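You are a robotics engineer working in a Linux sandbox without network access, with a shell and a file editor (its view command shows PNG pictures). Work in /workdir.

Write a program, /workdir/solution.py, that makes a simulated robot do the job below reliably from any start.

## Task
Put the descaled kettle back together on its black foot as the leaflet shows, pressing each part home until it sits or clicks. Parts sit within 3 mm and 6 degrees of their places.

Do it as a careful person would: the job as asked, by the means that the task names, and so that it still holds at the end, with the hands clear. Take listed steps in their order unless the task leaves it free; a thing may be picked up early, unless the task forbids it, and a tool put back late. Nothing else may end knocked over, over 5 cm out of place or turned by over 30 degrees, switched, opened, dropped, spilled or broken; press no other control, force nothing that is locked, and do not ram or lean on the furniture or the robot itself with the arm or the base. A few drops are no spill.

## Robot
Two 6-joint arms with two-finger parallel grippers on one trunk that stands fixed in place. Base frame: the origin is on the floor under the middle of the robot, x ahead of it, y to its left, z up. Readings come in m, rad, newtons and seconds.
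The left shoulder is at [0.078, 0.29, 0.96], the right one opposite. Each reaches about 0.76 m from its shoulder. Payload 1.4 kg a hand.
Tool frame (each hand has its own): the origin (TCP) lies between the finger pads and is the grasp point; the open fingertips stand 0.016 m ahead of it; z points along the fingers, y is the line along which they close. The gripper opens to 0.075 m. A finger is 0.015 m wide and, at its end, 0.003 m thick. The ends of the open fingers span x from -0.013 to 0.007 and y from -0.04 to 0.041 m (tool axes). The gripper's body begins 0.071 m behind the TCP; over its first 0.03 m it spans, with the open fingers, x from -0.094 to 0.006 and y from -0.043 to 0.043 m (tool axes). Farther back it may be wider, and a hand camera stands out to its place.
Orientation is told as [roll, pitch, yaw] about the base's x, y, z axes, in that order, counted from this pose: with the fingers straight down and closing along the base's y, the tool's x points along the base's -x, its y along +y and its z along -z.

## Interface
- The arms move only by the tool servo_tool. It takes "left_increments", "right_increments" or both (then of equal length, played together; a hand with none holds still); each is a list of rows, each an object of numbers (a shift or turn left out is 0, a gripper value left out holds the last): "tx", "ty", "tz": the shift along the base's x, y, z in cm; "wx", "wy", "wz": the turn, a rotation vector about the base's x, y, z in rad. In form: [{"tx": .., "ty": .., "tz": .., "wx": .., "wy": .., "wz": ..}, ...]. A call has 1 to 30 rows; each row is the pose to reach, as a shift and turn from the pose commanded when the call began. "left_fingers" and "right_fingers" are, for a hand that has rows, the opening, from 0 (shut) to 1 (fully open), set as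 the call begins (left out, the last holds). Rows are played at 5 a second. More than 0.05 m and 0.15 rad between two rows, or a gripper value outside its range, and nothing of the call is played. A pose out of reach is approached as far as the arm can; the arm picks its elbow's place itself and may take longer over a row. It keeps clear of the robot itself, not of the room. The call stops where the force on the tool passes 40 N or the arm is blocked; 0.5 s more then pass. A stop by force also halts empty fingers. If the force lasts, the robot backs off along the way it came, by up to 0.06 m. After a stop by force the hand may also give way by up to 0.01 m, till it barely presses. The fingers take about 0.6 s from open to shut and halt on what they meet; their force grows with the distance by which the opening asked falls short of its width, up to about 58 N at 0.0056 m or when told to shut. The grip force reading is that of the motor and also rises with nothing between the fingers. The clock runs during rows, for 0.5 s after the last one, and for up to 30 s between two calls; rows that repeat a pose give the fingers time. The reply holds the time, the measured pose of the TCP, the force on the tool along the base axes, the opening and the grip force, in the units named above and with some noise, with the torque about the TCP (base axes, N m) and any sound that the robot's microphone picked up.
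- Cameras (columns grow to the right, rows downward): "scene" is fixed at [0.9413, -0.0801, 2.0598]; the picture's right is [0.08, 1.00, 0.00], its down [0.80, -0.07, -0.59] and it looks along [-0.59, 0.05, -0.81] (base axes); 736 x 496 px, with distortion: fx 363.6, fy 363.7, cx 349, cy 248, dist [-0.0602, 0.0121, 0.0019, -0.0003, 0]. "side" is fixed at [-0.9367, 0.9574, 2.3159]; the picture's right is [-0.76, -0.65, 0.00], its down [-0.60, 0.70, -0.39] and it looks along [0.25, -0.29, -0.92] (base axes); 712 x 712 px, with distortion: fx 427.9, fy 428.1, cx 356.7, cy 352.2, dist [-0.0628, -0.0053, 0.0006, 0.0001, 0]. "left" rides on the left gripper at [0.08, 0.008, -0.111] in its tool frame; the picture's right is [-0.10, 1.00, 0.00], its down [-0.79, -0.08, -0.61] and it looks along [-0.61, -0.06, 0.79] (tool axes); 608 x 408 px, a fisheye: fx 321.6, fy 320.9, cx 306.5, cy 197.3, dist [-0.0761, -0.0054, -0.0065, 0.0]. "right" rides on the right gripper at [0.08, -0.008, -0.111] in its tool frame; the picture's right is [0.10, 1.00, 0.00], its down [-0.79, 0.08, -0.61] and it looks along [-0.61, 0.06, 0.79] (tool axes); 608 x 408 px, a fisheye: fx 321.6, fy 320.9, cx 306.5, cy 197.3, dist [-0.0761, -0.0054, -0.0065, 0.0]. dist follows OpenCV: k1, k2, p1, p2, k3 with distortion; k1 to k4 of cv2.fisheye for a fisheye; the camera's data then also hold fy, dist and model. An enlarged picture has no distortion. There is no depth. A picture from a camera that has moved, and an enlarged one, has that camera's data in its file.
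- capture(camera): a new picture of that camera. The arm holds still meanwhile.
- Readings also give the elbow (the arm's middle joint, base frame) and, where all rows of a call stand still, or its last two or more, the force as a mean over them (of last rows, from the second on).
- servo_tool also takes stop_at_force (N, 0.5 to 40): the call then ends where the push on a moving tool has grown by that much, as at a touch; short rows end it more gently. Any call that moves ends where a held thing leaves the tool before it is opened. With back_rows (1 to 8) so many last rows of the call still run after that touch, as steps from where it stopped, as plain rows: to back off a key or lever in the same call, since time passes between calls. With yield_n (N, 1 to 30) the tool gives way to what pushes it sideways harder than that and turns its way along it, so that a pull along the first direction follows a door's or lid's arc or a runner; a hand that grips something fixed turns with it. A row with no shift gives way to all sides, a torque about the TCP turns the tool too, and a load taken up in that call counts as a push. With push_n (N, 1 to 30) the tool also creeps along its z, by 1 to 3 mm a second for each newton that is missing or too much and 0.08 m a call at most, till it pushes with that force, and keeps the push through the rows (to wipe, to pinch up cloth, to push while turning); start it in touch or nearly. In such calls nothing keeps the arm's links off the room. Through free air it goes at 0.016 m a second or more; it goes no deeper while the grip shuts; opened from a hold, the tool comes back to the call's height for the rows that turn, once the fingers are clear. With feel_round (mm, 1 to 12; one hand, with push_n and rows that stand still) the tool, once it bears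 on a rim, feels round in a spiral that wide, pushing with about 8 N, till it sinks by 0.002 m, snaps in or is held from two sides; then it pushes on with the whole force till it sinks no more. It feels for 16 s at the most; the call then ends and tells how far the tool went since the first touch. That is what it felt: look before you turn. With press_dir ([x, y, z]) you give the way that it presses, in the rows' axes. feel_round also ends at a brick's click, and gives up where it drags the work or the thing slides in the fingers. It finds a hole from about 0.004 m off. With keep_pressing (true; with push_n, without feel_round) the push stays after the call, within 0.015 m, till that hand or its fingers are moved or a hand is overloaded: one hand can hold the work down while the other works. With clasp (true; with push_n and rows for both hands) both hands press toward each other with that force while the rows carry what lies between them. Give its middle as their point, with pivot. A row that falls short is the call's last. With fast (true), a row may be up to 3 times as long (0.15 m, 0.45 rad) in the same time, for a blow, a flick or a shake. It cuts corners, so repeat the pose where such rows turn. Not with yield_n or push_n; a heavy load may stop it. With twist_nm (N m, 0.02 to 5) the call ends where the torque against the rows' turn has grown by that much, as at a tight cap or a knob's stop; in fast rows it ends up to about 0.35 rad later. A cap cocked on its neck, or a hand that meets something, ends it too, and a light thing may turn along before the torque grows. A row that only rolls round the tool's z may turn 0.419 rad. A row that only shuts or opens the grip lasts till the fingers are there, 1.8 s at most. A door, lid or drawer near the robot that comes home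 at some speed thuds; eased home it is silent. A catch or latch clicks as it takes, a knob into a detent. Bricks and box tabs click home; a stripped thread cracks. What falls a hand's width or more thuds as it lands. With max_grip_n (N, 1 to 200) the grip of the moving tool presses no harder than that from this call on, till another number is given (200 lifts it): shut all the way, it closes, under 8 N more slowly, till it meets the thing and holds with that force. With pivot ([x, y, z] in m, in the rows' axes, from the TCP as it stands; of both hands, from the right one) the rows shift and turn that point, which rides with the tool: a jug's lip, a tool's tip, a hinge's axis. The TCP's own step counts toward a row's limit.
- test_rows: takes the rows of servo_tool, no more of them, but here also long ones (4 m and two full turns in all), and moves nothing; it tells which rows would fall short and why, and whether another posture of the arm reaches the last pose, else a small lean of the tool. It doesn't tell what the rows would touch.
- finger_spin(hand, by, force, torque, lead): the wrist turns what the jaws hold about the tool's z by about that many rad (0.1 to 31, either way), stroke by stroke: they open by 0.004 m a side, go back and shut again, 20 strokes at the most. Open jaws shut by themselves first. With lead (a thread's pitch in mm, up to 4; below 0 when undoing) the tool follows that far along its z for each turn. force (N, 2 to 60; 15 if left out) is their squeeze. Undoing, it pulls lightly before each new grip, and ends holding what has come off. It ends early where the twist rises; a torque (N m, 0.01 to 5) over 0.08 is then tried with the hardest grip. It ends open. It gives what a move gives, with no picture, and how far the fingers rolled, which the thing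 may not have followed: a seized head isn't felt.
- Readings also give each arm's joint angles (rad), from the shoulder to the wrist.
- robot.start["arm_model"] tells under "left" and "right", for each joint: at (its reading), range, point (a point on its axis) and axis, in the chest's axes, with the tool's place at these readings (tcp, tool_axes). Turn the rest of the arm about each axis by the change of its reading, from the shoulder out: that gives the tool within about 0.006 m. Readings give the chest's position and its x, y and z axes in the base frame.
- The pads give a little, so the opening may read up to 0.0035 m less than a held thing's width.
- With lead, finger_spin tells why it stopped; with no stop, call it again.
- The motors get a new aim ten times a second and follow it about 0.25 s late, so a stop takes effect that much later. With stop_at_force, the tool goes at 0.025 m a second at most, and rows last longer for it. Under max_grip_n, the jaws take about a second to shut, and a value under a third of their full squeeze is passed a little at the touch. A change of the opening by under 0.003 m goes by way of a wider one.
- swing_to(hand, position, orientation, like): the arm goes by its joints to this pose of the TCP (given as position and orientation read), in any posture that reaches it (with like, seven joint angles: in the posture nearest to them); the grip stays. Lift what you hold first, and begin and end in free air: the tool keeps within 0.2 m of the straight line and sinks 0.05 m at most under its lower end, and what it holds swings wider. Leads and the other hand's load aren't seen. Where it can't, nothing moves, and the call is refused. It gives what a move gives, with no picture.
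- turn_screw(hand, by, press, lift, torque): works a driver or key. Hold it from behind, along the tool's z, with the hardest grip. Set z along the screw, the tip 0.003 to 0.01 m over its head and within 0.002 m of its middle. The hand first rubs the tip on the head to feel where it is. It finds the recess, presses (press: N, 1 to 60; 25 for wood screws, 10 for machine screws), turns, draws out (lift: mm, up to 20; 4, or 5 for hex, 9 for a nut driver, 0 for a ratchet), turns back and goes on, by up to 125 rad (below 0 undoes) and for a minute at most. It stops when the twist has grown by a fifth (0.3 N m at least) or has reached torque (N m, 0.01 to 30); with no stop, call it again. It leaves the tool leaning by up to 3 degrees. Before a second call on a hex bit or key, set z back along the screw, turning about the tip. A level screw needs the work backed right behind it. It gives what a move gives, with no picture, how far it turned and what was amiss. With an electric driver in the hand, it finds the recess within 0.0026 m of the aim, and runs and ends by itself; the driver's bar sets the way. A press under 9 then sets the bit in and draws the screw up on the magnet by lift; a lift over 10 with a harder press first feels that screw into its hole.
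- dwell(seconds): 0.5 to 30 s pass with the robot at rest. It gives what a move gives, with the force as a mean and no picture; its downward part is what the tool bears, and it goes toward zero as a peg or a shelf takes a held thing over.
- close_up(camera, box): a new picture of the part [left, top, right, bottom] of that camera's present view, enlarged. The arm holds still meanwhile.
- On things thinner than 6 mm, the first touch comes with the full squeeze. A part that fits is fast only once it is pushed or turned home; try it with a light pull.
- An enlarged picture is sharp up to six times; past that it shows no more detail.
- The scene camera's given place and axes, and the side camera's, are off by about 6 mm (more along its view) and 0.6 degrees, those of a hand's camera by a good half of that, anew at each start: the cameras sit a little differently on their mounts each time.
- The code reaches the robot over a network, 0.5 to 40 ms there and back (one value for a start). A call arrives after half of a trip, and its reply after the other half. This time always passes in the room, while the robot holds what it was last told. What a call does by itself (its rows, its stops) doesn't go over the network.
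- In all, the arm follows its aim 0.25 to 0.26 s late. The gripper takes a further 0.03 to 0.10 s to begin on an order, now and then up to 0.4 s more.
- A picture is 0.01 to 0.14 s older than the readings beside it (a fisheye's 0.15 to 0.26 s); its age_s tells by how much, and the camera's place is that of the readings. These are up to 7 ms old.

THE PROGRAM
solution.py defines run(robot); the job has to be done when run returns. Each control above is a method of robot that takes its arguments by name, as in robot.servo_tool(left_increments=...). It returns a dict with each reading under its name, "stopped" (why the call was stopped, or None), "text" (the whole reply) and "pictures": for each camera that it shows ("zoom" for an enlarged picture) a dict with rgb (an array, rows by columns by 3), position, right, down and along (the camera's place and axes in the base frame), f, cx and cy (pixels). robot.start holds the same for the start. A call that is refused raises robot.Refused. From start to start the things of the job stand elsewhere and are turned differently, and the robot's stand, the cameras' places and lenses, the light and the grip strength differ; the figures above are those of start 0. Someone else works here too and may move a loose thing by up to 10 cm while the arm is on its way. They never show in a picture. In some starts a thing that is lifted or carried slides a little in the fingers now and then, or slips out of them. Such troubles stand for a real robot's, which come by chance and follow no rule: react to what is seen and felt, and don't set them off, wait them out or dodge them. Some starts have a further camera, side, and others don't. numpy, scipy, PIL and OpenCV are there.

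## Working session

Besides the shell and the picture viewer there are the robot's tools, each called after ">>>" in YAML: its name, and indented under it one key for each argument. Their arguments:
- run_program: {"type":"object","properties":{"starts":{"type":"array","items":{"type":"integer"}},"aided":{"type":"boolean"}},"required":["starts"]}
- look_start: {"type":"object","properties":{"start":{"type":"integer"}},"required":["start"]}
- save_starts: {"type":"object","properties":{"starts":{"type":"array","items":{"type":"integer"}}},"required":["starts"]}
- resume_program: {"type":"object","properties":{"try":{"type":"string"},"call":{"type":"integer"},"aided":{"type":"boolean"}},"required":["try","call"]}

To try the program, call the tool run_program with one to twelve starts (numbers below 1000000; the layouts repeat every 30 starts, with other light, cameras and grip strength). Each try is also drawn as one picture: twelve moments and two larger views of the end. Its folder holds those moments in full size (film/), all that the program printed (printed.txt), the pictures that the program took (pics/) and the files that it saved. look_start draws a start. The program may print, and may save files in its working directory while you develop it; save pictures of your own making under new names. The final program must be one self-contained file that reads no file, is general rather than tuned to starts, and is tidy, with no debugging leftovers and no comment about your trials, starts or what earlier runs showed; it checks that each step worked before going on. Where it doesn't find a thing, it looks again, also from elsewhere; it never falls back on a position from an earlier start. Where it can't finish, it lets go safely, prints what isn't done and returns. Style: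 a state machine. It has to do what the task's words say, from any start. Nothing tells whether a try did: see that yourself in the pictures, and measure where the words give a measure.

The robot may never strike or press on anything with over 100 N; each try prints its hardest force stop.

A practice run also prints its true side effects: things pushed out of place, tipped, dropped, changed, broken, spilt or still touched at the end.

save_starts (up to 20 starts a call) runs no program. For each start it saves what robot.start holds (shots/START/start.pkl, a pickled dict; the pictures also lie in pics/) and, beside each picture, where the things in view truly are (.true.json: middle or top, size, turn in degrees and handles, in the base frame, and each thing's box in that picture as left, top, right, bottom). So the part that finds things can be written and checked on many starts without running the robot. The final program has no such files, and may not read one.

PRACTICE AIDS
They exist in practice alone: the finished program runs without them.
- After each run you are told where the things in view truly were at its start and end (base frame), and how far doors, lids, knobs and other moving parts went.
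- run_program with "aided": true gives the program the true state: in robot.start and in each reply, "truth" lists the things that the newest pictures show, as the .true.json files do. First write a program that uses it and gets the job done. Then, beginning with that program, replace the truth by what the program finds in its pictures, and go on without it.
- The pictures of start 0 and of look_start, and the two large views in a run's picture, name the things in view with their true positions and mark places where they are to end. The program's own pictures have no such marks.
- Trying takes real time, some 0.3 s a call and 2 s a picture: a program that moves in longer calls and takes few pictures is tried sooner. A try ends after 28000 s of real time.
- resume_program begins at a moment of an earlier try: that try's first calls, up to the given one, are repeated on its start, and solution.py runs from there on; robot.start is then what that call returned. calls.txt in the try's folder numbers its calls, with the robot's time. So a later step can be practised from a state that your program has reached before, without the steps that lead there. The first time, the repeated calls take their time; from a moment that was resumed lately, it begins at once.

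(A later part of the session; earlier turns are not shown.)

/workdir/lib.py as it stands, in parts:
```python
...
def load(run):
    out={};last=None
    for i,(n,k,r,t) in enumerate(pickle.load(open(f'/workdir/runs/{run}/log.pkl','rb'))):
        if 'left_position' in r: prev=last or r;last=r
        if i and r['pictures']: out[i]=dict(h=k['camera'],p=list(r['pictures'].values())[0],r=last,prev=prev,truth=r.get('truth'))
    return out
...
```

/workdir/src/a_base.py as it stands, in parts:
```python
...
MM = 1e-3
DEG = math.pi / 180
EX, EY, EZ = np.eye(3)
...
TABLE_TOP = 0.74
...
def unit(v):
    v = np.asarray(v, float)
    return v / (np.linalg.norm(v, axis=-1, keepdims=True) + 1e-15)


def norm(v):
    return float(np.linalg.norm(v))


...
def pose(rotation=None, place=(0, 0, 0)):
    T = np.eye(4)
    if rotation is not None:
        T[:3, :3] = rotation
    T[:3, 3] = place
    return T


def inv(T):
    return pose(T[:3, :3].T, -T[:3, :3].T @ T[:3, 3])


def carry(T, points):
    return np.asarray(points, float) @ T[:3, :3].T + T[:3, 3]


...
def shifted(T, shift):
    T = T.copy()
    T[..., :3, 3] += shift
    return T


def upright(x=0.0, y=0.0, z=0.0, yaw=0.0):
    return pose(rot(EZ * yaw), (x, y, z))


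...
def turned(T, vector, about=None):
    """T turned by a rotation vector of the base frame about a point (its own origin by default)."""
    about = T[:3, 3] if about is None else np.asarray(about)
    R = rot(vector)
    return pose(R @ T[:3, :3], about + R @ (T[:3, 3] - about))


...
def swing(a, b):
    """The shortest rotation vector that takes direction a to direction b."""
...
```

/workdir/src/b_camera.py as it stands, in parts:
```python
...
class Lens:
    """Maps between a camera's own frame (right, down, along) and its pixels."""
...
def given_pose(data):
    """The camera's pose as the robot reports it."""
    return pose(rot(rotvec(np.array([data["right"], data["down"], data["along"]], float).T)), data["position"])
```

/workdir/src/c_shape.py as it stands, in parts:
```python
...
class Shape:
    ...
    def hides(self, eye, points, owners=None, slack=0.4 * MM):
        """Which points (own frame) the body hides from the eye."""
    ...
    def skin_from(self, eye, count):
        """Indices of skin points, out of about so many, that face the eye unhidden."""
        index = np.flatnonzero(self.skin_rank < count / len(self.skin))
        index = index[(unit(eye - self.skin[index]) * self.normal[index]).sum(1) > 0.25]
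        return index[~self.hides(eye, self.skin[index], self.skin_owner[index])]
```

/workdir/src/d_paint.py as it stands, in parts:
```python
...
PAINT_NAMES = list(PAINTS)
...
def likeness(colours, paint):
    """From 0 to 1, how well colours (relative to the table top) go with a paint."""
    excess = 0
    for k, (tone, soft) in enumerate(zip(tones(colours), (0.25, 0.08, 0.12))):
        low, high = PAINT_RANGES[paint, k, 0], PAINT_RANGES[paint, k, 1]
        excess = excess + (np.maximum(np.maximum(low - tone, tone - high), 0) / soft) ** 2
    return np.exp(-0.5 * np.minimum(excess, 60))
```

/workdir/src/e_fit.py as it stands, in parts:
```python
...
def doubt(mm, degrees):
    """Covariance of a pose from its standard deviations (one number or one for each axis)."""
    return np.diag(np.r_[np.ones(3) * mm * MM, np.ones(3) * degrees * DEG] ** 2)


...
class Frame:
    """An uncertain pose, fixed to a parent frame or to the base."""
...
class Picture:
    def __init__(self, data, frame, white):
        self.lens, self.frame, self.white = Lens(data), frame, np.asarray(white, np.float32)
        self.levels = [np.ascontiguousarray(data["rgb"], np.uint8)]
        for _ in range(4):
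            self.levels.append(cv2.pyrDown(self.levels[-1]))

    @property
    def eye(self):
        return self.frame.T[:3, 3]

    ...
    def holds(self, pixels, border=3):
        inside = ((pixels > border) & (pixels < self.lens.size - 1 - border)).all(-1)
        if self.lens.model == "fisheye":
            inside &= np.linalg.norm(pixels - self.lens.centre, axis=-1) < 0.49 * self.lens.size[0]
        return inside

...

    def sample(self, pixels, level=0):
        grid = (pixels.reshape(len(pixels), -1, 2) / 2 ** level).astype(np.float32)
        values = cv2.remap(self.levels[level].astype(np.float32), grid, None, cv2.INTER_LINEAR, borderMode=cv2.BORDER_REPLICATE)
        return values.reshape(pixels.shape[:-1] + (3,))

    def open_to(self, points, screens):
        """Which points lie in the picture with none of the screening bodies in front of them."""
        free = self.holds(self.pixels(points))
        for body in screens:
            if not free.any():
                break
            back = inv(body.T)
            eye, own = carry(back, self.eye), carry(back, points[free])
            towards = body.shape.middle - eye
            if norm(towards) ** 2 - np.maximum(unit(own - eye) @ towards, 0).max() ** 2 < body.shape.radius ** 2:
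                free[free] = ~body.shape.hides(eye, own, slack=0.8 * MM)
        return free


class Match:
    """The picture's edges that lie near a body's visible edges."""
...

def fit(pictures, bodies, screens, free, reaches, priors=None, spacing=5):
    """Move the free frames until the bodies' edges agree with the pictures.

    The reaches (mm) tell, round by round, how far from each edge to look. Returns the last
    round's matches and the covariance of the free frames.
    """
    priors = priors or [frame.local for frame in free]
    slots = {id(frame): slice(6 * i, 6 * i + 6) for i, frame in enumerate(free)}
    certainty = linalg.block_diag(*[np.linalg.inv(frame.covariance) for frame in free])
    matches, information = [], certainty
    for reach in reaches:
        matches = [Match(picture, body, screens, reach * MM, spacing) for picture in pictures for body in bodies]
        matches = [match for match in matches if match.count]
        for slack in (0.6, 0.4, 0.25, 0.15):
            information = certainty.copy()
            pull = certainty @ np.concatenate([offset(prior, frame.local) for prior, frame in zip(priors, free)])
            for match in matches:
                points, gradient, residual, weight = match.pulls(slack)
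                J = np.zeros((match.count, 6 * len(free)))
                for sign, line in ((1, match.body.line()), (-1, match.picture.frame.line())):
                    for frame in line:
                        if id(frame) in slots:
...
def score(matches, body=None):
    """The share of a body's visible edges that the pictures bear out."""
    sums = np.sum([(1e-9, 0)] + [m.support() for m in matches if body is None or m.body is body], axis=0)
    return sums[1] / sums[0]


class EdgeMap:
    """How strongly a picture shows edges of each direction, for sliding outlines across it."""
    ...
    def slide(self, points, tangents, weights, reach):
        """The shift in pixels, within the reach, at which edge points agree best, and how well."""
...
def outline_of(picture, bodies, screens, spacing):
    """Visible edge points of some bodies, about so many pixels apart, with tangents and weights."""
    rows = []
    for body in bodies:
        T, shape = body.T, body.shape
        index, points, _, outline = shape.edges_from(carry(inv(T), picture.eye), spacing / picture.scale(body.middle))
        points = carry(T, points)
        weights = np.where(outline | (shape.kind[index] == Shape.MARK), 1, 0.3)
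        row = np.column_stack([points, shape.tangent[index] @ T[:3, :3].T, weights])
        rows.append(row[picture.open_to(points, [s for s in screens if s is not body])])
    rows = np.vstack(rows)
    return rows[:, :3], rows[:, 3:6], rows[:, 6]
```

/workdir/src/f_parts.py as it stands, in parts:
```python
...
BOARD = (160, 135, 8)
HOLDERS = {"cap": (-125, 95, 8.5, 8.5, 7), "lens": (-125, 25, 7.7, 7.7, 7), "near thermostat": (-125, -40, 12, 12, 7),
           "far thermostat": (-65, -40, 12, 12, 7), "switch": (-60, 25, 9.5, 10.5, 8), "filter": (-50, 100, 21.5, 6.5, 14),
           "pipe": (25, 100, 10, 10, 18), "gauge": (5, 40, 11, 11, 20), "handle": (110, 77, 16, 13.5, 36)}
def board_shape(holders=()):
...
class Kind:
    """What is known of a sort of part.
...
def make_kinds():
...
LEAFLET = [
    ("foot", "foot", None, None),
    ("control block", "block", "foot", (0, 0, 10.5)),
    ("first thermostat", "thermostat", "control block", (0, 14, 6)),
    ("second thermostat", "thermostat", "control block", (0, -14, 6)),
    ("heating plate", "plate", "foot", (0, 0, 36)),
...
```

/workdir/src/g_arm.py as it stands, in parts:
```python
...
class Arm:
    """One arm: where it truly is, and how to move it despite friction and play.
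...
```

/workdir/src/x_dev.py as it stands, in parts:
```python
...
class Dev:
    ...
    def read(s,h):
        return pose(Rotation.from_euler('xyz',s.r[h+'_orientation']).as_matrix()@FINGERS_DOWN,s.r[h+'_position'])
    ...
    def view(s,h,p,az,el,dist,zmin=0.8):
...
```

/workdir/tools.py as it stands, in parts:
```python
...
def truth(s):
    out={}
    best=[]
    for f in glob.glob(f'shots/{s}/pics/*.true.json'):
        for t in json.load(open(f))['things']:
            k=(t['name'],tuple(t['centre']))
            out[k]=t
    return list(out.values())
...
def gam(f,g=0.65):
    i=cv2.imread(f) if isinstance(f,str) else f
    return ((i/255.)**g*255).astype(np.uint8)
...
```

>>> run_program:
  starts: [0,3,5,6,9,10,12,14,17,18]

```text
start 0: the program ran to its end; ended at 77 s after 53 calls; force stops 0; side effects: none; picture: runs/009_start0/film.png
truly, at the start (base frame, m): kettle foot middle [0.555, -0.026, 0.765], turned 176.0 degrees; control block middle [0.483, -0.515, 0.747], turned -151.0 degrees; heating plate middle [0.398, -0.021, 0.753], turned -92.0 degrees; seal ring middle [0.426, 0.431, 0.756], turned -108.0 degrees; limescale filter middle [0.4, -0.543, 0.744], turned 139.0 degrees; steam pipe middle [0.538, -0.215, 0.783], turned -90.0 degrees; water gauge middle [0.518, -0.275, 0.796], turned -90.0 degrees; thermostat middle [0.342, -0.428, 0.749], turned 129.0 degrees; thermostat middle [0.532, -0.415, 0.757], turned 121.0 degrees; steel jug middle [0.467, 0.225, 0.81], turned 32.0 degrees; kettle handle middle [0.357, -0.234, 0.761], turned -138.0 degrees; switch block middle [0.472, -0.249, 0.758], turned -153.0 degrees; pilot lens middle [0.586, -0.173, 0.749], turned 149.0 degrees; rocker cap middle [0.568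, -0.458, 0.748], turned -52.0 degrees; dished lid middle [0.613, -0.326, 0.763], turned -177.0 degrees; lid knob middle [0.524, -0.129, 0.75], turned -39.0 degrees
truly, at the end (base frame, m): kettle foot middle [0.555, -0.026, 0.765], turned 176.0 degrees; control block middle [0.483, -0.515, 0.747], turned -151.0 degrees; heating plate middle [0.398, -0.021, 0.753], turned -92.0 degrees; seal ring middle [0.426, 0.431, 0.756], turned -108.0 degrees; limescale filter middle [0.4, -0.543, 0.744], turned 139.0 degrees; steam pipe middle [0.538, -0.215, 0.783], turned -90.0 degrees; water gauge middle [0.518, -0.275, 0.796], turned -90.0 degrees; thermostat middle [0.342, -0.428, 0.749], turned 129.0 degrees; thermostat middle [0.532, -0.415, 0.757], turned 121.0 degrees; steel jug middle [0.467, 0.225, 0.81], turned 32.0 degrees; kettle handle middle [0.357, -0.234, 0.761], turned -138.0 degrees; switch block middle [0.472, -0.249, 0.758], turned -153.0 degrees; pilot lens middle [0.586, -0.173, 0.749], turned 149.0 degrees; rocker cap middle [0.568, -0.458, 0.748], turned -52.0 degrees; dished lid middle [0.613, -0.326, 0.763], turned -177.0 degrees; lid knob middle [0.524, -0.129, 0.75], turned -39.0 degrees
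11 [3.2 3.5 4.1 5.5 4.5 5. ]

start 3: the program ran to its end; ended at 77 s after 49 calls; force stops 0; side effects: none; picture: runs/009_start3/film.png
truly, at the start (base frame, m): kettle foot middle [0.487, -0.122, 0.765], turned -30.0 degrees; control block middle [0.364, -0.48, 0.755], turned 176.0 degrees; heating plate middle [0.368, 0.115, 0.761], turned 109.0 degrees; seal ring middle [0.415, 0.376, 0.756], turned 121.0 degrees; limescale filter middle [0.644, -0.081, 0.744], turned -161.0 degrees; steam pipe middle [0.488, -0.265, 0.783], turned -90.0 degrees; water gauge middle [0.468, -0.325, 0.796], turned -90.0 degrees; thermostat middle [0.554, -0.324, 0.757], turned 114.0 degrees; thermostat middle [0.288, -0.422, 0.749], turned -144.0 degrees; steel jug middle [0.628, 0.33, 0.81], turned 27.0 degrees; kettle handle middle [0.313, -0.134, 0.753], turned 91.0 degrees; switch block middle [0.449, 0.002, 0.75], turned 2.0 degrees; pilot lens middle [0.631, -0.268, 0.749], turned 141.0 degrees; rocker cap middle [0.429, -0.506, 0.748], turned -88.0 degrees; dished lid middle [0.568, -0.454, 0.763], turned 95.0 degrees; lid knob middle [0.321, -0.22, 0.755], turned -4.0 degrees
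truly, at the end (base frame, m): kettle foot middle [0.487, -0.122, 0.765], turned -30.0 degrees; control block middle [0.364, -0.48, 0.755], turned 176.0 degrees; heating plate middle [0.368, 0.115, 0.761], turned 109.0 degrees; seal ring middle [0.415, 0.376, 0.756], turned 121.0 degrees; limescale filter middle [0.644, -0.081, 0.744], turned -161.0 degrees; steam pipe middle [0.488, -0.265, 0.783], turned -90.0 degrees; water gauge middle [0.468, -0.325, 0.796], turned -90.0 degrees; thermostat middle [0.554, -0.324, 0.757], turned 114.0 degrees; thermostat middle [0.288, -0.422, 0.749], turned -144.0 degrees; steel jug middle [0.628, 0.33, 0.81], turned 27.0 degrees; kettle handle middle [0.313, -0.134, 0.753], turned 91.0 degrees; switch block middle [0.449, 0.002, 0.75], turned 2.0 degrees; pilot lens middle [0.631, -0.268, 0.749], turned 141.0 degrees; rocker cap middle [0.429, -0.506, 0.748], turned -88.0 degrees; dished lid middle [0.568, -0.454, 0.763], turned 95.0 degrees; lid knob middle [0.321, -0.22, 0.755], turned -4.0 degrees
7 [6.5 2.9 7.4 9.6 4.8 5.4]

start 5: the program ran to its end; ended at 75 s after 51 calls; force stops 0; side effects: none; picture: runs/009_start5/film.png
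truly, at the start (base frame, m): kettle foot middle [0.458, -0.137, 0.765], turned 25.0 degrees; control block middle [0.342, -0.462, 0.752], turned -173.0 degrees; heating plate middle [0.391, 0.087, 0.761], turned -81.0 degrees; seal ring middle [0.411, 0.29, 0.757], turned -142.0 degrees; limescale filter middle [0.611, -0.15, 0.744], turned -68.0 degrees; steam pipe middle [0.538, -0.315, 0.783], turned -90.0 degrees; water gauge middle [0.518, -0.375, 0.796], turned -90.0 degrees; thermostat middle [0.67, -0.295, 0.757], turned -148.0 degrees; thermostat middle [0.368, -0.251, 0.749], turned -46.0 degrees; steel jug middle [0.596, 0.321, 0.81], turned 76.0 degrees; kettle handle middle [0.583, 0.028, 0.758], turned 27.0 degrees; switch block middle [0.528, -0.259, 0.75], turned -160.0 degrees; rocker cap middle [0.408, -0.412, 0.756], turned 9.0 degrees; dished lid middle [0.609, -0.517, 0.763], turned 104.0 degrees; lid knob middle [0.463, -0.542, 0.758], turned -54.0 degrees; teakettle parts board middle [0.513, -0.415, 0.762], turned -90.0 degrees
truly, at the end (base frame, m): kettle foot middle [0.458, -0.137, 0.765], turned 25.0 degrees; control block middle [0.342, -0.462, 0.752], turned -173.0 degrees; heating plate middle [0.391, 0.087, 0.761], turned -81.0 degrees; seal ring middle [0.411, 0.29, 0.757], turned -142.0 degrees; limescale filter middle [0.611, -0.15, 0.744], turned -68.0 degrees; steam pipe middle [0.538, -0.315, 0.783], turned -90.0 degrees; water gauge middle [0.518, -0.375, 0.796], turned -90.0 degrees; thermostat middle [0.67, -0.295, 0.757], turned -148.0 degrees; thermostat middle [0.368, -0.251, 0.749], turned -46.0 degrees; steel jug middle [0.596, 0.321, 0.81], turned 76.0 degrees; kettle handle middle [0.583, 0.028, 0.758],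 turned 27.0 degrees; switch block middle [0.528, -0.259, 0.75], turned -160.0 degrees; rocker cap middle [0.408, -0.412, 0.756], turned 9.0 degrees; dished lid middle [0.609, -0.517, 0.763], turned 104.0 degrees; lid knob middle [0.463, -0.542, 0.758], turned -54.0 degrees
9 [3.4 3.4 6.3 6.6 4.4 5.1]

start 6: the program ran to its end; ended at 76 s after 51 calls; force stops 0; side effects: none; picture: runs/009_start6/film.png
truly, at the start (base frame, m): kettle foot middle [0.598, -0.028, 0.765], turned 1.0 degrees; control block middle [0.498, -0.343, 0.755], turned 176.0 degrees; heating plate middle [0.402, 0.067, 0.753], turned 12.0 degrees; seal ring middle [0.397, 0.428, 0.755], turned 55.0 degrees; limescale filter middle [0.33, -0.367, 0.748], turned -22.0 degrees; steam pipe middle [0.538, -0.215, 0.783], turned -90.0 degrees; water gauge middle [0.518, -0.275, 0.796], turned -90.0 degrees; thermostat middle [0.422, -0.063, 0.749], turned -145.0 degrees; thermostat middle [0.331, -0.211, 0.749], turned -85.0 degrees; steel jug middle [0.632, 0.277, 0.81], turned 8.0 degrees; kettle handle middle [0.496, -0.194, 0.763], turned -19.0 degrees; switch block middle [0.385, -0.379, 0.758], turned -95.0 degrees; pilot lens middle [0.397, -0.471, 0.749], turned -33.0 degrees; rocker cap middle [0.364, -0.241, 0.756], turned -166.0 degrees; dished lid middle [0.598, -0.37, 0.763], turned -90.0 degrees; lid knob middle [0.496, -0.459, 0.756], turned -106.0 degrees
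truly, at the end (base frame, m): kettle foot middle [0.598, -0.028, 0.765], turned 1.0 degrees; control block middle [0.498, -0.343, 0.755], turned 176.0 degrees; heating plate middle [0.402, 0.067, 0.753], turned 12.0 degrees; seal ring middle [0.397, 0.428, 0.755], turned 55.0 degrees; limescale filter middle [0.33, -0.367, 0.748], turned -22.0 degrees; steam pipe middle [0.538, -0.215, 0.783], turned -90.0 degrees; water gauge middle [0.518, -0.275, 0.796], turned -90.0 degrees; thermostat middle [0.422, -0.063, 0.749], turned -145.0 degrees; thermostat middle [0.331, -0.211, 0.749], turned -85.0 degrees; steel jug middle [0.632, 0.277, 0.81], turned 8.0 degrees; kettle handle middle [0.496, -0.194, 0.763], turned -19.0 degrees; switch block middle [0.385, -0.379, 0.758], turned -95.0 degrees; pilot lens middle [0.397, -0.471, 0.749], turned -33.0 degrees; rocker cap middle [0.364, -0.241, 0.756], turned -166.0 degrees; dished lid middle [0.598, -0.37, 0.763], turned -90.0 degrees; lid knob middle [0.496, -0.459, 0.756], turned -106.0 degrees
9 [4.7 3.8 4.9 5.6 5.9 4.3]

start 9: the program ran to its end; ended at 76 s after 52 calls; force stops 0; side effects: none; picture: runs/009_start9/film.png
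truly, at the start (base frame, m): kettle foot middle [0.522, -0.033, 0.765], turned -121.0 degrees; control block middle [0.316, -0.444, 0.755], turned -90.0 degrees; heating plate middle [0.364, 0.177, 0.761], turned -175.0 degrees; seal ring middle [0.39, 0.445, 0.755], turned 131.0 degrees; limescale filter middle [0.333, -0.044, 0.744], turned 2.0 degrees; steam pipe middle [0.492, -0.218, 0.783], turned -92.0 degrees; water gauge middle [0.47, -0.277, 0.796], turned -92.0 degrees; thermostat middle [0.359, -0.332, 0.757], turned -61.0 degrees; thermostat middle [0.399, -0.122, 0.749], turned 61.0 degrees; steel jug middle [0.618, 0.366, 0.811], turned -178.0 degrees; kettle handle middle [0.388, 0.022, 0.753], turned -87.0 degrees; switch block middle [0.328, -0.106, 0.75], turned -118.0 degrees; pilot lens middle [0.549, -0.214, 0.757], turned -118.0 degrees; rocker cap middle [0.593, -0.306, 0.756], turned 0.0 degrees; dished lid middle [0.516, -0.477, 0.761], turned 125.0 degrees; lid knob middle [0.623, -0.227, 0.758], turned 53.0 degrees
truly, at the end (base frame, m): kettle foot middle [0.522, -0.033, 0.765], turned -121.0 degrees; control block middle [0.316, -0.444, 0.755], turned -90.0 degrees; heating plate middle [0.364, 0.177, 0.761], turned -175.0 degrees; seal ring middle [0.39, 0.445, 0.755], turned 131.0 degrees; limescale filter middle [0.333, -0.044, 0.744], turned 2.0 degrees; steam pipe middle [0.492, -0.218, 0.783], turned -92.0 degrees; water gauge middle [0.47, -0.277, 0.796], turned -92.0 degrees; thermostat middle [0.359, -0.332, 0.757], turned -61.0 degrees; thermostat middle [0.399, -0.122, 0.749], turned 61.0 degrees; steel jug middle [0.618, 0.366, 0.811], turned -178.0 degrees; kettle handle middle [0.388, 0.022, 0.753], turned -87.0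 degrees; switch block middle [0.328, -0.106, 0.75], turned -118.0 degrees; pilot lens middle [0.549, -0.214, 0.757], turned -118.0 degrees; rocker cap middle [0.593, -0.306, 0.756], turned 0.0 degrees; dished lid middle [0.516, -0.477, 0.761], turned 125.0 degrees; lid knob middle [0.623, -0.227, 0.758], turned 53.0 degrees
10 [3.3 3.1 3.4 5.  7.4 5.2]

start 10: the program ran to its end; ended at 76 s after 56 calls; force stops 0; side effects: none; picture: runs/009_start10/film.png
truly, at the start (base frame, m): kettle foot middle [0.502, 0.055, 0.765], turned -171.0 degrees; control block middle [0.338, -0.028, 0.747], turned 83.0 degrees; heating plate middle [0.307, 0.161, 0.757], turned 59.0 degrees; seal ring middle [0.354, 0.415, 0.757], turned 18.0 degrees; limescale filter middle [0.234, 0.028, 0.744], turned 45.0 degrees; steam pipe middle [0.438, -0.165, 0.783], turned -90.0 degrees; water gauge middle [0.418, -0.225, 0.796], turned -90.0 degrees; thermostat middle [0.245, -0.041, 0.749], turned 140.0 degrees; thermostat middle [0.226, -0.332, 0.749], turned -83.0 degrees; steel jug middle [0.592, 0.442, 0.81], turned 23.0 degrees; kettle handle middle [0.326, -0.36, 0.761], turned 115.0 degrees; switch block middle [0.529, -0.105, 0.75], turned -129.0 degrees; pilot lens middle [0.3, 0.068, 0.749], turned -161.0 degrees; rocker cap middle [0.364, -0.439, 0.748], turned -96.0 degrees; dished lid middle [0.512, -0.349, 0.763], turned 114.0 degrees; lid knob middle [0.245, -0.254, 0.756], turned 115.0 degrees
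truly, at the end (base frame, m): kettle foot middle [0.502, 0.055, 0.765], turned -171.0 degrees; control block middle [0.338, -0.028, 0.747], turned 83.0 degrees; heating plate middle [0.307, 0.161, 0.757], turned 59.0 degrees; seal ring middle [0.354, 0.415, 0.757], turned 18.0 degrees; limescale filter middle [0.234, 0.028, 0.744], turned 45.0 degrees; steam pipe middle [0.438, -0.165, 0.783], turned -90.0 degrees; water gauge middle [0.418, -0.225, 0.796], turned -90.0 degrees; thermostat middle [0.245, -0.041, 0.749], turned 140.0 degrees; thermostat middle [0.226, -0.332, 0.749], turned -83.0 degrees; steel jug middle [0.592, 0.442, 0.81], turned 23.0 degrees; kettle handle middle [0.326, -0.36, 0.761], turned 115.0 degrees; switch block middle [0.529, -0.105, 0.75], turned -129.0 degrees; pilot lens middle [0.3, 0.068, 0.749], turned -161.0 degrees; rocker cap middle [0.364, -0.439, 0.748], turned -96.0 degrees; dished lid middle [0.512, -0.349, 0.763], turned 114.0 degrees; lid knob middle [0.245, -0.254, 0.756], turned 115.0 degrees
14 [5.  4.6 7.8 8.4 8.7 8. ]

start 12: the program ran to its end; ended at 75 s after 52 calls; force stops 0; side effects: none; picture: runs/009_start12/film.png
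truly, at the start (base frame, m): kettle foot middle [0.586, 0.022, 0.765], turned -14.0 degrees; control block middle [0.448, -0.497, 0.747], turned 48.0 degrees; heating plate middle [0.636, 0.182, 0.761], turned -69.0 degrees; seal ring middle [0.41, 0.42, 0.757], turned -126.0 degrees; limescale filter middle [0.418, 0.016, 0.744], turned -144.0 degrees; steam pipe middle [0.538, -0.215, 0.783], turned -90.0 degrees; water gauge middle [0.518, -0.275, 0.796], turned -90.0 degrees; thermostat middle [0.374, -0.058, 0.749], turned -48.0 degrees; thermostat middle [0.341, -0.464, 0.749], turned -48.0 degrees; steel jug middle [0.661, 0.435, 0.807], turned 101.0 degrees; kettle handle middle [0.453, -0.372, 0.761], turned -53.0 degrees; switch block middle [0.356, -0.136, 0.75], turned 4.0 degrees; pilot lens middle [0.492, -0.082, 0.749], turned 94.0 degrees; rocker cap middle [0.554, -0.147, 0.748], turned -16.0 degrees; dished lid middle [0.622, -0.419, 0.763], turned 165.0 degrees; lid knob middle [0.363, -0.232, 0.758], turned -36.0 degrees
truly, at the end (base frame, m): kettle foot middle [0.586, 0.022, 0.765], turned -14.0 degrees; control block middle [0.448, -0.497, 0.747], turned 48.0 degrees; heating plate middle [0.636, 0.182, 0.761], turned -69.0 degrees; seal ring middle [0.41, 0.42, 0.757], turned -126.0 degrees; limescale filter middle [0.418, 0.016, 0.744], turned -144.0 degrees; steam pipe middle [0.538, -0.215, 0.783], turned -90.0 degrees; water gauge middle [0.518, -0.275, 0.796], turned -90.0 degrees; thermostat middle [0.374, -0.058, 0.749], turned -48.0 degrees; thermostat middle [0.341, -0.464, 0.749], turned -48.0 degrees; steel jug middle [0.661, 0.435, 0.807], turned 101.0 degrees; kettle handle middle [0.453, -0.372, 0.761], turned -53.0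 degrees; switch block middle [0.356, -0.136, 0.75], turned 4.0 degrees; pilot lens middle [0.492, -0.082, 0.749], turned 94.0 degrees; rocker cap middle [0.554, -0.147, 0.748], turned -16.0 degrees; dished lid middle [0.622, -0.419, 0.763], turned 165.0 degrees; lid knob middle [0.363, -0.232, 0.758], turned -36.0 degrees
10 [2.5 4.4 7.3 6.4 5.5 5.1]

start 14: the program ran to its end; ended at 75 s after 49 calls; force stops 0; side effects: none; picture: runs/009_start14/film.png
truly, at the start (base frame, m): kettle foot middle [0.385, -0.037, 0.765], turned -76.0 degrees; control block middle [0.295, -0.191, 0.747], turned 81.0 degrees; heating plate middle [0.591, 0.017, 0.753], turned 125.0 degrees; seal ring middle [0.324, 0.249, 0.757], turned -20.0 degrees; limescale filter middle [0.288, -0.582, 0.744], turned -164.0 degrees; steam pipe middle [0.438, -0.265, 0.783], turned -90.0 degrees; water gauge middle [0.418, -0.325, 0.796], turned -90.0 degrees; thermostat middle [0.256, -0.349, 0.757], turned -12.0 degrees; thermostat middle [0.583, -0.23, 0.749], turned -45.0 degrees; steel jug middle [0.525, 0.241, 0.81], turned 162.0 degrees; kettle handle middle [0.253, -0.444, 0.76], turned -124.0 degrees; switch block middle [0.351, -0.559, 0.75], turned -6.0 degrees; pilot lens middle [0.391, -0.15, 0.749], turned 99.0 degrees; rocker cap middle [0.26, -0.091, 0.748], turned -72.0 degrees; dished lid middle [0.468, -0.527, 0.76], turned 66.0 degrees; lid knob middle [0.318, -0.336, 0.758], turned 39.0 degrees
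truly, at the end (base frame, m): kettle foot middle [0.385, -0.037, 0.765], turned -76.0 degrees; control block middle [0.295, -0.191, 0.747], turned 81.0 degrees; heating plate middle [0.591, 0.017, 0.753], turned 125.0 degrees; seal ring middle [0.324, 0.249, 0.757], turned -20.0 degrees; limescale filter middle [0.288, -0.582, 0.744], turned -164.0 degrees; steam pipe middle [0.438, -0.265, 0.783], turned -90.0 degrees; water gauge middle [0.418, -0.325, 0.796], turned -90.0 degrees; thermostat middle [0.256, -0.349, 0.757], turned -12.0 degrees; thermostat middle [0.583, -0.23, 0.749], turned -45.0 degrees; steel jug middle [0.525, 0.241, 0.81], turned 162.0 degrees; kettle handle middle [0.253, -0.444, 0.76], turned -124.0 degrees; switch block middle [0.351, -0.559, 0.75], turned -6.0 degrees; pilot lens middle [0.391, -0.15, 0.749], turned 99.0 degrees; rocker cap middle [0.26, -0.091, 0.748], turned -72.0 degrees; dished lid middle [0.468, -0.527, 0.76], turned 66.0 degrees; lid knob middle [0.318, -0.336, 0.758], turned 39.0 degrees
7 [3.7 6.  5.8 6.2 6.9 6.3]

start 17: the program ran to its end; ended at 76 s after 54 calls; force stops 0; side effects: none; picture: runs/009_start17/film.png
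truly, at the start (base frame, m): kettle foot middle [0.546, -0.102, 0.765], turned 85.0 degrees; control block middle [0.376, -0.352, 0.755], turned 175.0 degrees; heating plate middle [0.495, 0.158, 0.761], turned -159.0 degrees; seal ring middle [0.331, 0.339, 0.757], turned 100.0 degrees; limescale filter middle [0.452, -0.058, 0.744], turned 156.0 degrees; steam pipe middle [0.488, -0.265, 0.783], turned -90.0 degrees; water gauge middle [0.468, -0.325, 0.796], turned -90.0 degrees; thermostat middle [0.343, -0.584, 0.749], turned -4.0 degrees; thermostat middle [0.413, -0.51, 0.749], turned -114.0 degrees; steel jug middle [0.668, 0.177, 0.806], turned 76.0 degrees; kettle handle middle [0.328, -0.207, 0.753], turned 115.0 degrees; switch block middle [0.312, -0.407, 0.758], turned -81.0 degrees; pilot lens middle [0.629, -0.312, 0.749], turned 158.0 degrees; rocker cap middle [0.318, -0.148, 0.748], turned 109.0 degrees; dished lid middle [0.564, -0.407, 0.763], turned -178.0 degrees; lid knob middle [0.442, -0.206, 0.75], turned -174.0 degrees
truly, at the end (base frame, m): kettle foot middle [0.546, -0.102, 0.765], turned 85.0 degrees; control block middle [0.376, -0.352, 0.755], turned 175.0 degrees; heating plate middle [0.495, 0.158, 0.761], turned -159.0 degrees; seal ring middle [0.331, 0.339, 0.757], turned 100.0 degrees; limescale filter middle [0.452, -0.058, 0.744], turned 156.0 degrees; steam pipe middle [0.488, -0.265, 0.783], turned -90.0 degrees; water gauge middle [0.468, -0.325, 0.796], turned -90.0 degrees; thermostat middle [0.343, -0.584, 0.749], turned -4.0 degrees; thermostat middle [0.413, -0.51, 0.749], turned -114.0 degrees; steel jug middle [0.668, 0.177, 0.806], turned 76.0 degrees; kettle handle middle [0.328, -0.207, 0.753], turned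 115.0 degrees; switch block middle [0.312, -0.407, 0.758], turned -81.0 degrees; rocker cap middle [0.318, -0.148, 0.748], turned 109.0 degrees; dished lid middle [0.564, -0.407, 0.763], turned -178.0 degrees; lid knob middle [0.442, -0.206, 0.75], turned -174.0 degrees; teakettle parts board middle [0.463, -0.365, 0.762], turned -90.0 degrees
12 [2.9 3.6 5.5 7.7 4.6 7.5]

start 18: the program ran to its end; ended at 75 s after 52 calls; force stops 0; side effects: none; picture: runs/009_start18/film.png
truly, at the start (base frame, m): kettle foot middle [0.308, 0.051, 0.765], turned 145.0 degrees; control block middle [0.249, -0.428, 0.754], turned 32.0 degrees; heating plate middle [0.482, 0.415, 0.761], turned 82.0 degrees; seal ring middle [0.329, 0.429, 0.757], turned -12.0 degrees; limescale filter middle [0.478, 0.007, 0.744], turned 21.0 degrees; steam pipe middle [0.438, -0.215, 0.783], turned -90.0 degrees; water gauge middle [0.418, -0.275, 0.796], turned -90.0 degrees; thermostat middle [0.506, -0.493, 0.749], turned 72.0 degrees; steel jug middle [0.588, 0.224, 0.809], turned -67.0 degrees; kettle handle middle [0.469, -0.157, 0.757], turned 29.0 degrees; switch block middle [0.302, -0.269, 0.758], turned 50.0 degrees; pilot lens middle [0.589, -0.245, 0.749], turned 0.0 degrees; rocker cap middle [0.346, -0.113, 0.748], turned -33.0 degrees; dished lid middle [0.498, -0.37, 0.763], turned -90.0 degrees; lid knob middle [0.319, -0.202, 0.758], turned 122.0 degrees; teakettle parts board middle [0.416, 0.3, 0.744], turned -91.0 degrees
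truly, at the end (base frame, m): kettle foot middle [0.308, 0.051, 0.765], turned 145.0 degrees; control block middle [0.249, -0.428, 0.754], turned 32.0 degrees; heating plate middle [0.482, 0.415, 0.761], turned 82.0 degrees; seal ring middle [0.329, 0.429, 0.757], turned -12.0 degrees; limescale filter middle [0.478, 0.007, 0.744], turned 21.0 degrees; steam pipe middle [0.438, -0.215, 0.783], turned -90.0 degrees; water gauge middle [0.418, -0.275, 0.796], turned -90.0 degrees; thermostat middle [0.544, -0.275, 0.757], turned 144.0 degrees; thermostat middle [0.506, -0.493, 0.749], turned 72.0 degrees; steel jug middle [0.588, 0.224, 0.809], turned -67.0 degrees; kettle handle middle [0.469, -0.157, 0.757], turned 29.0 degrees; switch block middle [0.302, -0.269, 0.758], turned 50.0 degrees; pilot lens middle [0.589, -0.245, 0.749], turned 0.0 degrees; rocker cap middle [0.346, -0.113, 0.748], turned -33.0 degrees; dished lid middle [0.498, -0.37, 0.763], turned -90.0 degrees; lid knob middle [0.319, -0.202, 0.758], turned 122.0 degrees
10 [5.3 3.7 6.7 5.  9.5 6.4]
```

```bash
cd /workdir && cat > src/h_bench.py <<'E'


# ------------------------------------------------------------ the workplace

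ZONE = np.array([(0.16, 0.78), (-0.72, 0.68)])
LEVEL = doubt((1, 1, 0.05), (0.02, 0.02, 0.6))


class Part(Frame):
    def __init__(self, name, kind, host, seat):
        super().__init__(np.eye(4), shape=kind.shape)
        self.name, self.kind, self.host = name, kind, host
        self.seat = upright(*np.multiply(seat, MM)) if host else None
        self.known = self.seated = False


class Bench:
    """What the robot believes about the table, the boards, the parts and its own arms."""

    # The free room over the table (x and y from the middle of the board with the holders).
    ROOM = np.array([(-0.198, 0.235), (-0.31, 0.9)])

    def __init__(self, robot):
        self.robot = robot
        self.arms = [Arm(robot, name) for name in ("left", "right")]
        self.rack = Frame(np.eye(4), shape=board_shape(HOLDERS.values()))
        self.boards = [self.rack, Frame(np.eye(4), shape=board_shape())]
        kinds, named = make_kinds(), {}
        for name, kind, host, seat in LEAFLET:
            named[name] = Part(name, kinds[kind], named.get(host), seat)
        self.kinds, self.parts, self.foot = kinds, list(named.values()), named["foot"]

    @property
    def known(self):
        return [part for part in self.parts if part.known]

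    @property
    def screens(self):
        return self.boards + self.known + [piece for arm in self.arms for piece in arm.hand]

    def other(self, arm):
        return self.arms[1 - self.arms.index(arm)]

    def ground(self, points, rim=0.0):
        """Height of the table, or of a board grown by a rim, under some points."""
        height = np.full(points.shape[:-1], TABLE_TOP)
        for board in self.boards:
            own = np.abs(carry(inv(board.T), points)[..., :2]) - np.array(BOARD[:2]) * MM
            height[own.max(-1) < rim] = TABLE_TOP + BOARD[2] * MM
        return height

    def lift_of(self, shape, T):
        """How far a body floats over what is under it."""
        points = carry(T, shape.skin)
        return float((points[:, 2] - self.ground(points, -1.5 * MM)).min())

    def rest_of(self, kind, T, degrees):
        """The pose in which a part lies still on a level top, if one is that near to T."""
        ups = np.array([(rest @ spin)[2, :3] for rest in kind.rests for spin in kind.spins])
        up = ups[np.argmax(ups @ T[2, :3])]
        if kind.turns == Kind.ROUND:
            up = np.r_[unit(T[2, :2]) * norm(up[:2]), up[2]]
        if up @ T[2, :3] < math.cos(degrees * DEG):
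            return None
        T = turned(T, swing(T[:3, :3] @ up, EZ), carry(T, kind.shape.middle))
        T = shifted(T, -EZ * self.lift_of(kind.shape, T))
        points = carry(T, kind.shape.skin)
        return T if points[:, 2].min() < self.ground(points.mean(0), 3 * MM) + MM else None


def colour_score(picture, body, screens):
    """How well a body's visible skin has its colours, and the share of it that is in view."""
    T, shape = body.T, body.shape
    index = shape.skin_from(carry(inv(T), picture.eye), 500)
    points = carry(T, shape.skin[index])
    seen = picture.open_to(points, [s for s in screens if s is not body])
    if seen.sum() < 3:
        return 0.0, 0.0
    colours = picture.sample(picture.pixels(points[seen])) / picture.white
    return float(likeness(colours, shape.skin_paint[index[seen]]).mean()), float(seen.mean())


def at_height(picture, pixels, z):
    rays = picture.rays(pixels)
    return picture.eye + rays * (z - picture.eye[2]) / np.minimum(rays[..., 2:], -0.05)


def table_colour(pictures):
    """The table top's colour in a camera: the least red of what covers the work zone."""
    grid = np.array(list(itertools.product(np.arange(0.33, 0.63, 0.01), np.arange(-0.5, 0.5, 0.01), [TABLE_TOP])))
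    pixels = [picture.pixels(grid) for picture in pictures]
    colours = np.vstack([picture.sample(at, 1)[picture.holds(at)] for picture, at in zip(pictures, pixels)])
    colours = colours[colours.sum(1) > np.percentile(colours.sum(1), 35)]
    return np.median(colours[np.argsort(colours[:, 0] / colours[:, 1])[:len(colours) // 2]], axis=0)


class Scan:
    """A picture laid out over the table, for finding parts whose places are not known."""

    STEP = 2 * MM
    HEIGHT = TABLE_TOP + 0.018

    def __init__(self, bench, picture, hands=()):
        self.bench, self.picture, self.hands = bench, picture, list(hands)
        self.edge_maps, self.shadows = {}, {}
        x, y = np.meshgrid(*(np.arange(*span, self.STEP) for span in ZONE), indexing="ij")
        grid = np.stack([x, y, np.full_like(x, self.HEIGHT)], -1)
        pixels = picture.pixels(grid)
        inside = picture.holds(pixels) & (np.linalg.norm(grid - picture.eye, axis=-1) < picture.lens.focal[0] / 650)
        window = (ndimage.find_objects(inside.astype(int)) or [np.s_[:3, :3]])[0]
        self.grid, self.inside = grid[window].astype(np.float32), inside[window]
        level = int(np.clip(math.log2(picture.scale(self.grid.mean((0, 1))) * self.STEP), 0, 4))
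        self.colours = picture.sample(pixels[window], level) / picture.white
        logs, block = np.log(self.colours + 0.15), np.ones((3, 3), np.uint8)
        contrast = (cv2.dilate(logs, block) - cv2.erode(logs, block)).max(2)
        self.contrast = contrast ** 2 / (contrast ** 2 + 0.22 ** 2)

    def edge_map(self, level):
        if level not in self.edge_maps:
            self.edge_maps[level] = EdgeMap(self.picture, level)
        return self.edge_maps[level]

    def _shadow(self, body):
        """The cells that a known body accounts for."""
        T, shadow = self.shadows.get(id(body), (None, None))
        if T is None or np.abs(T - body.T).max() > 2e-3:
            eye, grid = self.picture.eye, self.grid[::2, ::2].reshape(-1, 3).astype(float)
            depth = TABLE_TOP + (BOARD[2] + 1) * MM if body in self.bench.boards else TABLE_TOP - 5 * MM
            points = carry(inv(body.T), eye + (grid - eye) * (depth - eye[2]) / (self.HEIGHT - eye[2]))
            shadow = body.shape.hides(carry(inv(body.T), eye), points)
            if body in self.bench.boards:
                shadow |= np.abs((np.abs(points[:, :2]) / MM - BOARD[:2]).max(1)) < 3
            self.shadows[id(body)] = body.T, shadow
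        return shadow

    def hunches(self, kind, count):
        """Places with a kind's colour and with edges that nothing known explains, likeliest first."""
        taken = np.any([self._shadow(body) for body in self.bench.boards + self.bench.known + self.hands], axis=0)
        taken = taken.reshape(self.inside[::2, ::2].shape).repeat(2, 0).repeat(2, 1)[:len(self.grid), :self.grid.shape[1]]
        free = self.inside & ~ndimage.binary_dilation(taken)
        own = carry(inv(self.bench.rack.T), self.grid)[..., :2]
        free &= ((own > Bench.ROOM[:, 0] - 0.012) & (own < Bench.ROOM[:, 1] + (0.08, 0))).all(-1)
        heat = likeness(self.colours, PAINT_NAMES.index(kind.paint)) * free * cv2.dilate(self.contrast * free, np.ones((3, 3)))
        width = 0.4 * kind.shape.radius / self.STEP
        heat = cv2.GaussianBlur(heat.astype(np.float32), (0, 0), width)
        peaks = (heat == ndimage.maximum_filter(heat, int(3 * width) | 1)) & (heat > 0.015)
        return self.grid[peaks][np.argsort(-heat[peaks])[:count]].astype(float)

    def verdict(self, body):
        screens = self.bench.boards + self.bench.known + self.hands
        colour, seen = colour_score(self.picture, body, screens)
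        return score([Match(self.picture, body, screens, MM, 3)]) * min(1.0, 0.15 + colour) * min(1.0, 0.4 + seen)

    def examine(self, kind, point, rests):
        """The best pose of a kind near a point, and its verdict."""
        picture, shape, bench = self.picture, kind.shape, self.bench
        scale = picture.scale(point)
        edges = self.edge_map(int(np.clip(math.log2(shape.radius * scale / 12), 0, 4)))
        guesses = []
        for rest in rests:
            turns = kind.turns if abs(rest[2, 2]) > 0.99 else 1
            for yaw in np.arange(0, 360 / turns, 15) * DEG:
                T = upright(*point[:2], bench.ground(point), yaw) @ rest
                body = Frame(T, shape=shape)
                outline = outline_of(picture, [body], None, 2 * edges.stride)
                shift, worth = edges.slide(*outline, (shape.radius + 4 * MM) * scale)
                pixel, middle = picture.pixels(body.middle) + shift, body.middle
                rise = bench.ground(at_height(picture, pixel, middle[2])) - bench.ground(point)
                guesses.append((worth, shifted(T, at_height(picture, pixel, middle[2] + rise) - middle)))
        guesses.sort(key=lambda guess: -guess[0])
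        results = [(0.0, None)]
        for worth, T in guesses[:4]:
            if worth > max(0.12, 0.8 * guesses[0][0]):
                results.append(self._polish(kind, T))
        return max(results, key=lambda result: result[0])

    def _polish(self, kind, T):
        bench, reach = self.bench, max(2.5, 0.14 * kind.shape.radius / MM)
        uneven = np.ptp(bench.ground(carry(T, kind.shape.skin), 3 * MM) + bench.ground(carry(T, kind.shape.skin), -3 * MM)) > 0
        tilt = 12 if uneven else 3
        pivot = Frame(pose(None, carry(T, kind.shape.middle)), None, doubt((8, 8, 3 if uneven else 1), (tilt, tilt, 12)))
        body = Frame(inv(pivot.T) @ T, pivot, shape=kind.shape)
        fit([self.picture], [body], bench.known + self.hands, [pivot], (reach, 0.7 * reach, 0.4 * reach, 1.5, 1), spacing=3)
        return self.verdict(body), body.T

    def find(self, kind, rests, count=4):
        """Verdicts and poses of what looks like a kind, best first."""
        results = []
        for point in self.hunches(kind, count):
            results.append(self.examine(kind, point, rests))
            if results[-1][0] > 0.72:
                break
        return sorted(results, key=lambda result: -result[0])

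    def find_board(self, board, side):
        """Lay a board where the most wood is, on one side of the robot."""
        wood = np.where(self.inside, likeness(self.colours, PAINT_NAMES.index("wood")) - 0.3, 0).astype(np.float32)
        heat = cv2.blur(wood, tuple(round(2 * size * MM / self.STEP) for size in BOARD[1::-1]), borderType=cv2.BORDER_CONSTANT)
        x, y, _ = self.grid.reshape(-1, 3)[np.where(self.grid[..., 1] * side > 0, heat, -1).argmax()]
        board.local, board.covariance = upright(x, y, TABLE_TOP), doubt((20, 20, 0.05), (0.02, 0.02, 4))
        matches, _ = fit([self.picture], [board], self.hands, [board], (28, 20, 12, 8, 5, 3, 1.5))
        return score(matches)
E
python3 - <<'E'
s=open('/workdir/src/e_fit.py').read()
s=s.replace("rows.append(row[picture.open_to(points, [s for s in screens if s is not body])])","rows.append(row if screens is None else row[picture.open_to(points, [s for s in screens if s is not body])])")
s=s.replace('''        grid = (pixels.reshape(len(pixels), -1, 2) / 2 ** level).astype(np.float32)
        values = cv2.remap(self.levels[level].astype(np.float32), grid, None, cv2.INTER_LINEAR, borderMode=cv2.BORDER_REPLICATE)
''','''        image = self.levels[level]
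        grid = np.clip(pixels.reshape(len(pixels), -1, 2) / 2 ** level, 0, np.array(image.shape[1::-1]) - 1).astype(np.float32)
        left, top, width, height = cv2.boundingRect(grid.reshape(-1, 2))
        values = cv2.remap(image[top:top + height + 1, left:left + width + 1].astype(np.float32), grid - np.float32([left, top]),
                           None, cv2.INTER_LINEAR, borderMode=cv2.BORDER_REPLICATE)
''')
s=s.replace("def fit(pictures, bodies, screens, free, reaches, priors=None, spacing=5):","def fit(pictures, bodies, screens, free, reaches, priors=None, spacing=5, covariance=None):")
s=s.replace("    certainty = linalg.block_diag(*[np.linalg.inv(frame.covariance) for frame in free])\n","    certainty = np.linalg.inv(linalg.block_diag(*[frame.covariance for frame in free]) if covariance is None else covariance)\n")
s=s.replace("for picture in pictures for body in bodies]\n        matches = [match","for picture in pictures for body in bodies\n                   if picture.faces(body)]\n        matches = [match")
s=s.replace('''    def sample(self, pixels, level=0):''','''    def faces(self, body):
        """Whether any of a body may lie in the picture."""
        middle = carry(inv(self.frame.T), body.middle)
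        return (norm(middle) < body.shape.radius
                or math.acos(unit(middle) @ self.axis) < self.spread + math.asin(body.shape.radius / norm(middle)))

    def sample(self, pixels, level=0):''')
s=s.replace('''            self.levels.append(cv2.pyrDown(self.levels[-1]))
''','''            self.levels.append(cv2.pyrDown(self.levels[-1]))
        self.axis, *corners = self.lens.rays(self.lens.size * np.array([(0.5, 0.5), (0, 0), (0, 1), (1, 0), (1, 1)]))
        self.spread = math.acos(min(corners @ self.axis))
        self.blinds = []
''')
s=s.replace('''        for body in screens:
            if not free.any():''','''        for body in self.blinds + screens:
            if not free.any():''')
open('/workdir/src/e_fit.py','w').write(s)
E
cat > src/i_survey.py <<'E'


# ------------------------------------------------------------------ survey

def stitch(tiles):
    """One picture's data from enlarged tiles of the same camera."""
    focal = min(tile["f"] for tile in tiles)
    lenses = [Lens(tile) for tile in tiles]
    low = np.min([-lens.centre * focal / lens.focal for lens in lenses], axis=0)
    size = np.max([(lens.size - lens.centre) * focal / lens.focal - low for lens in lenses], axis=0).astype(int)
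    rgb = np.zeros((size[1], size[0], 3), np.uint8)
    for tile, lens in zip(tiles, lenses):
        warp = np.column_stack([np.diag(focal / lens.focal), -lens.centre * focal / lens.focal - low])
        cv2.warpAffine(np.ascontiguousarray(tile["rgb"], np.uint8), warp, rgb.shape[1::-1], rgb, cv2.INTER_LINEAR, cv2.BORDER_TRANSPARENT)
    return {"rgb": rgb, "f": focal, "cx": -low[0], "cy": -low[1]}
E
cat > dev.py <<'E'
import os
os.environ.setdefault('OPENBLAS_NUM_THREADS','1');os.environ.setdefault('OMP_NUM_THREADS','1')
import sys,pickle,time,glob,json
for f in sorted(glob.glob('/workdir/src/[a-w]_*.py')): exec(compile(open(f).read(),f,'exec'))
sys.path.insert(0,'/workdir')
from tools import tile,gam,truth,plot
np.set_printoptions(precision=2,suppress=True,linewidth=200)
NAMES={'kettle foot':'foot','control block':'block','heating plate':'plate','seal ring':'seal','limescale filter':'filter','steam pipe':'pipe','water gauge':'gauge','thermostat':'thermostat','steel jug':'jug','kettle handle':'handle','switch block':'switch','pilot lens':'lens','rocker cap':'cap','dished lid':'lid','lid knob':'knob'}
def draw(pic,bodies,screens=(),g=0.6,crop=True,size=480,flip=True):
    im=gam(pic.levels[0][:,:,::-1],g);bodies=[b for b in bodies if pic.faces(b)]
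    P_,_,w=outline_of(pic,bodies,list(screens),3) if bodies else (np.zeros((0,3)),0,[]);u=pic.pixels(P_)
    lo,hi=(np.maximum(u.min(0)-20,0).astype(int),np.minimum(u.max(0)+20,pic.lens.size).astype(int)) if crop and len(u) else (np.zeros(2,int),pic.lens.size)
    im=im[lo[1]:hi[1],lo[0]:hi[0]];k=size/max(im.shape[:2]);im=cv2.resize(im,None,fx=k,fy=k,interpolation=cv2.INTER_CUBIC)
    for (x,y),ww in zip((u-lo+.5)*k-.5,w):
        x,y=int(round(x)),int(round(y))
        if 0<=y<im.shape[0] and 0<=x<im.shape[1]: im[y,x]=(0,255,0) if ww==1 else (255,255,0)
    return np.ascontiguousarray(im[::-1,::-1]) if flip else im
E
cat > /tmp/b.py <<'E'
exec(open('/workdir/dev.py').read())
for s in map(int,sys.argv[1:]):
    D=pickle.load(open(f'runs/009_start{s}/survey.pkl','rb'))
    class R: start=D['start']
    t0=time.time();b=Bench(R);pic=Picture(stitch(D['tiles']),Frame(given_pose(D['tiles'][0]),None,doubt(6,.6)),(1,1,1));pic.white=table_colour([pic])
    sc=Scan(b,pic);print(s,pic.white,pic.lens.size,[round(sc.find_board(B,g),2) for B,g in zip(b.boards,(-1,1))],'%.1f'%(time.time()-t0))
    TT=truth(s);t=[t for t in TT if t['name']=='steam pipe'][0];off=carry(b.rack.T,(.025,.1,.043))-t['centre'];o=''
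    for k in 'seal lid foot plate jug handle gauge pipe knob cap thermostat lens filter block switch'.split():
        for p in b.parts:
            if p.kind is b.kinds[k]:
                t0=time.time();rs=p.kind.rests[2:5] if k=='filter' else p.kind.rests[:2] if k=='handle' else p.kind.rests[:1]
                r=sc.find(p.kind,rs)
                if r and r[0][0]>.4: p.local=r[0][1];p.known=True
                e=min(norm(p.middle-off-t['centre']) for t in TT if NAMES.get(t['name'])==k)
                o+=' %s %s e%.0f%s;'%(k,'/'.join('%.2f'%x[0] for x in r[:2]),e*1e3,' t%.0f'%(time.time()-t0) if time.time()-t0>2 else '')
    print(o);cv2.imwrite(f'/tmp/s{s}.png',draw(pic,b.boards+b.known,b.boards+b.known,size=1500,flip=False))
E
time python3 /tmp/b.py 0 3 5 9
```

```text
0 [155.16 155.14 129.06] [2689 1182] [np.float64(0.7), np.float64(0.82)] 0.8
 seal 0.93 e12; lid 0.38/0.27 e1031; foot 0.58/0.48 e2; plate 0.15/0.13 e848; jug 0.69/0.26 e8; handle 0.68/0.32 e10; gauge 0.48/0.01 e3; pipe 0.42/0.40 e219; knob 0.23/0.17 e925; cap 0.96 e1; thermostat 0.75/0.59 e2; thermostat 0.59/0.06 e1; lens 0.32 e970; filter 0.74/0.41 e3; block 0.26/0.24 e1033; switch 0.37/0.34 e928;
3 [149.5  152.41 122.62] [2194  945] [np.float64(0.7), np.float64(0.71)] 0.8
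 seal 0.86 e9; lid 0.66/0.43 e3; foot 0.80/0.20 e1; plate 0.17/0.16 e841; jug 0.68/0.20 e5; handle 0.68/0.35 e2; gauge 0.82 e7; pipe 0.35/0.31 e930; knob 0.29/0.20 e839; cap 0.93 e2; thermostat 0.78 e1; thermostat 0.77 e1; lens 0.74 e1; filter 0.79 e2; block 0.28/0.22 e959; switch 0.39/0.37 e864;
5 [122.01 124.06 102.14] [2022 1774] [np.float64(0.59), np.float64(0.61)] 0.9Traceback (most recent call last):
  File "/tmp/b.py", line 14, in <module>
    e=min(norm(p.middle-off-t['centre']) for t in TT if NAMES.get(t['name'])==k)
ValueError: min() iterable argument is empty

real	0m16.331s
user	0m14.875s
sys	0m1.283s
```

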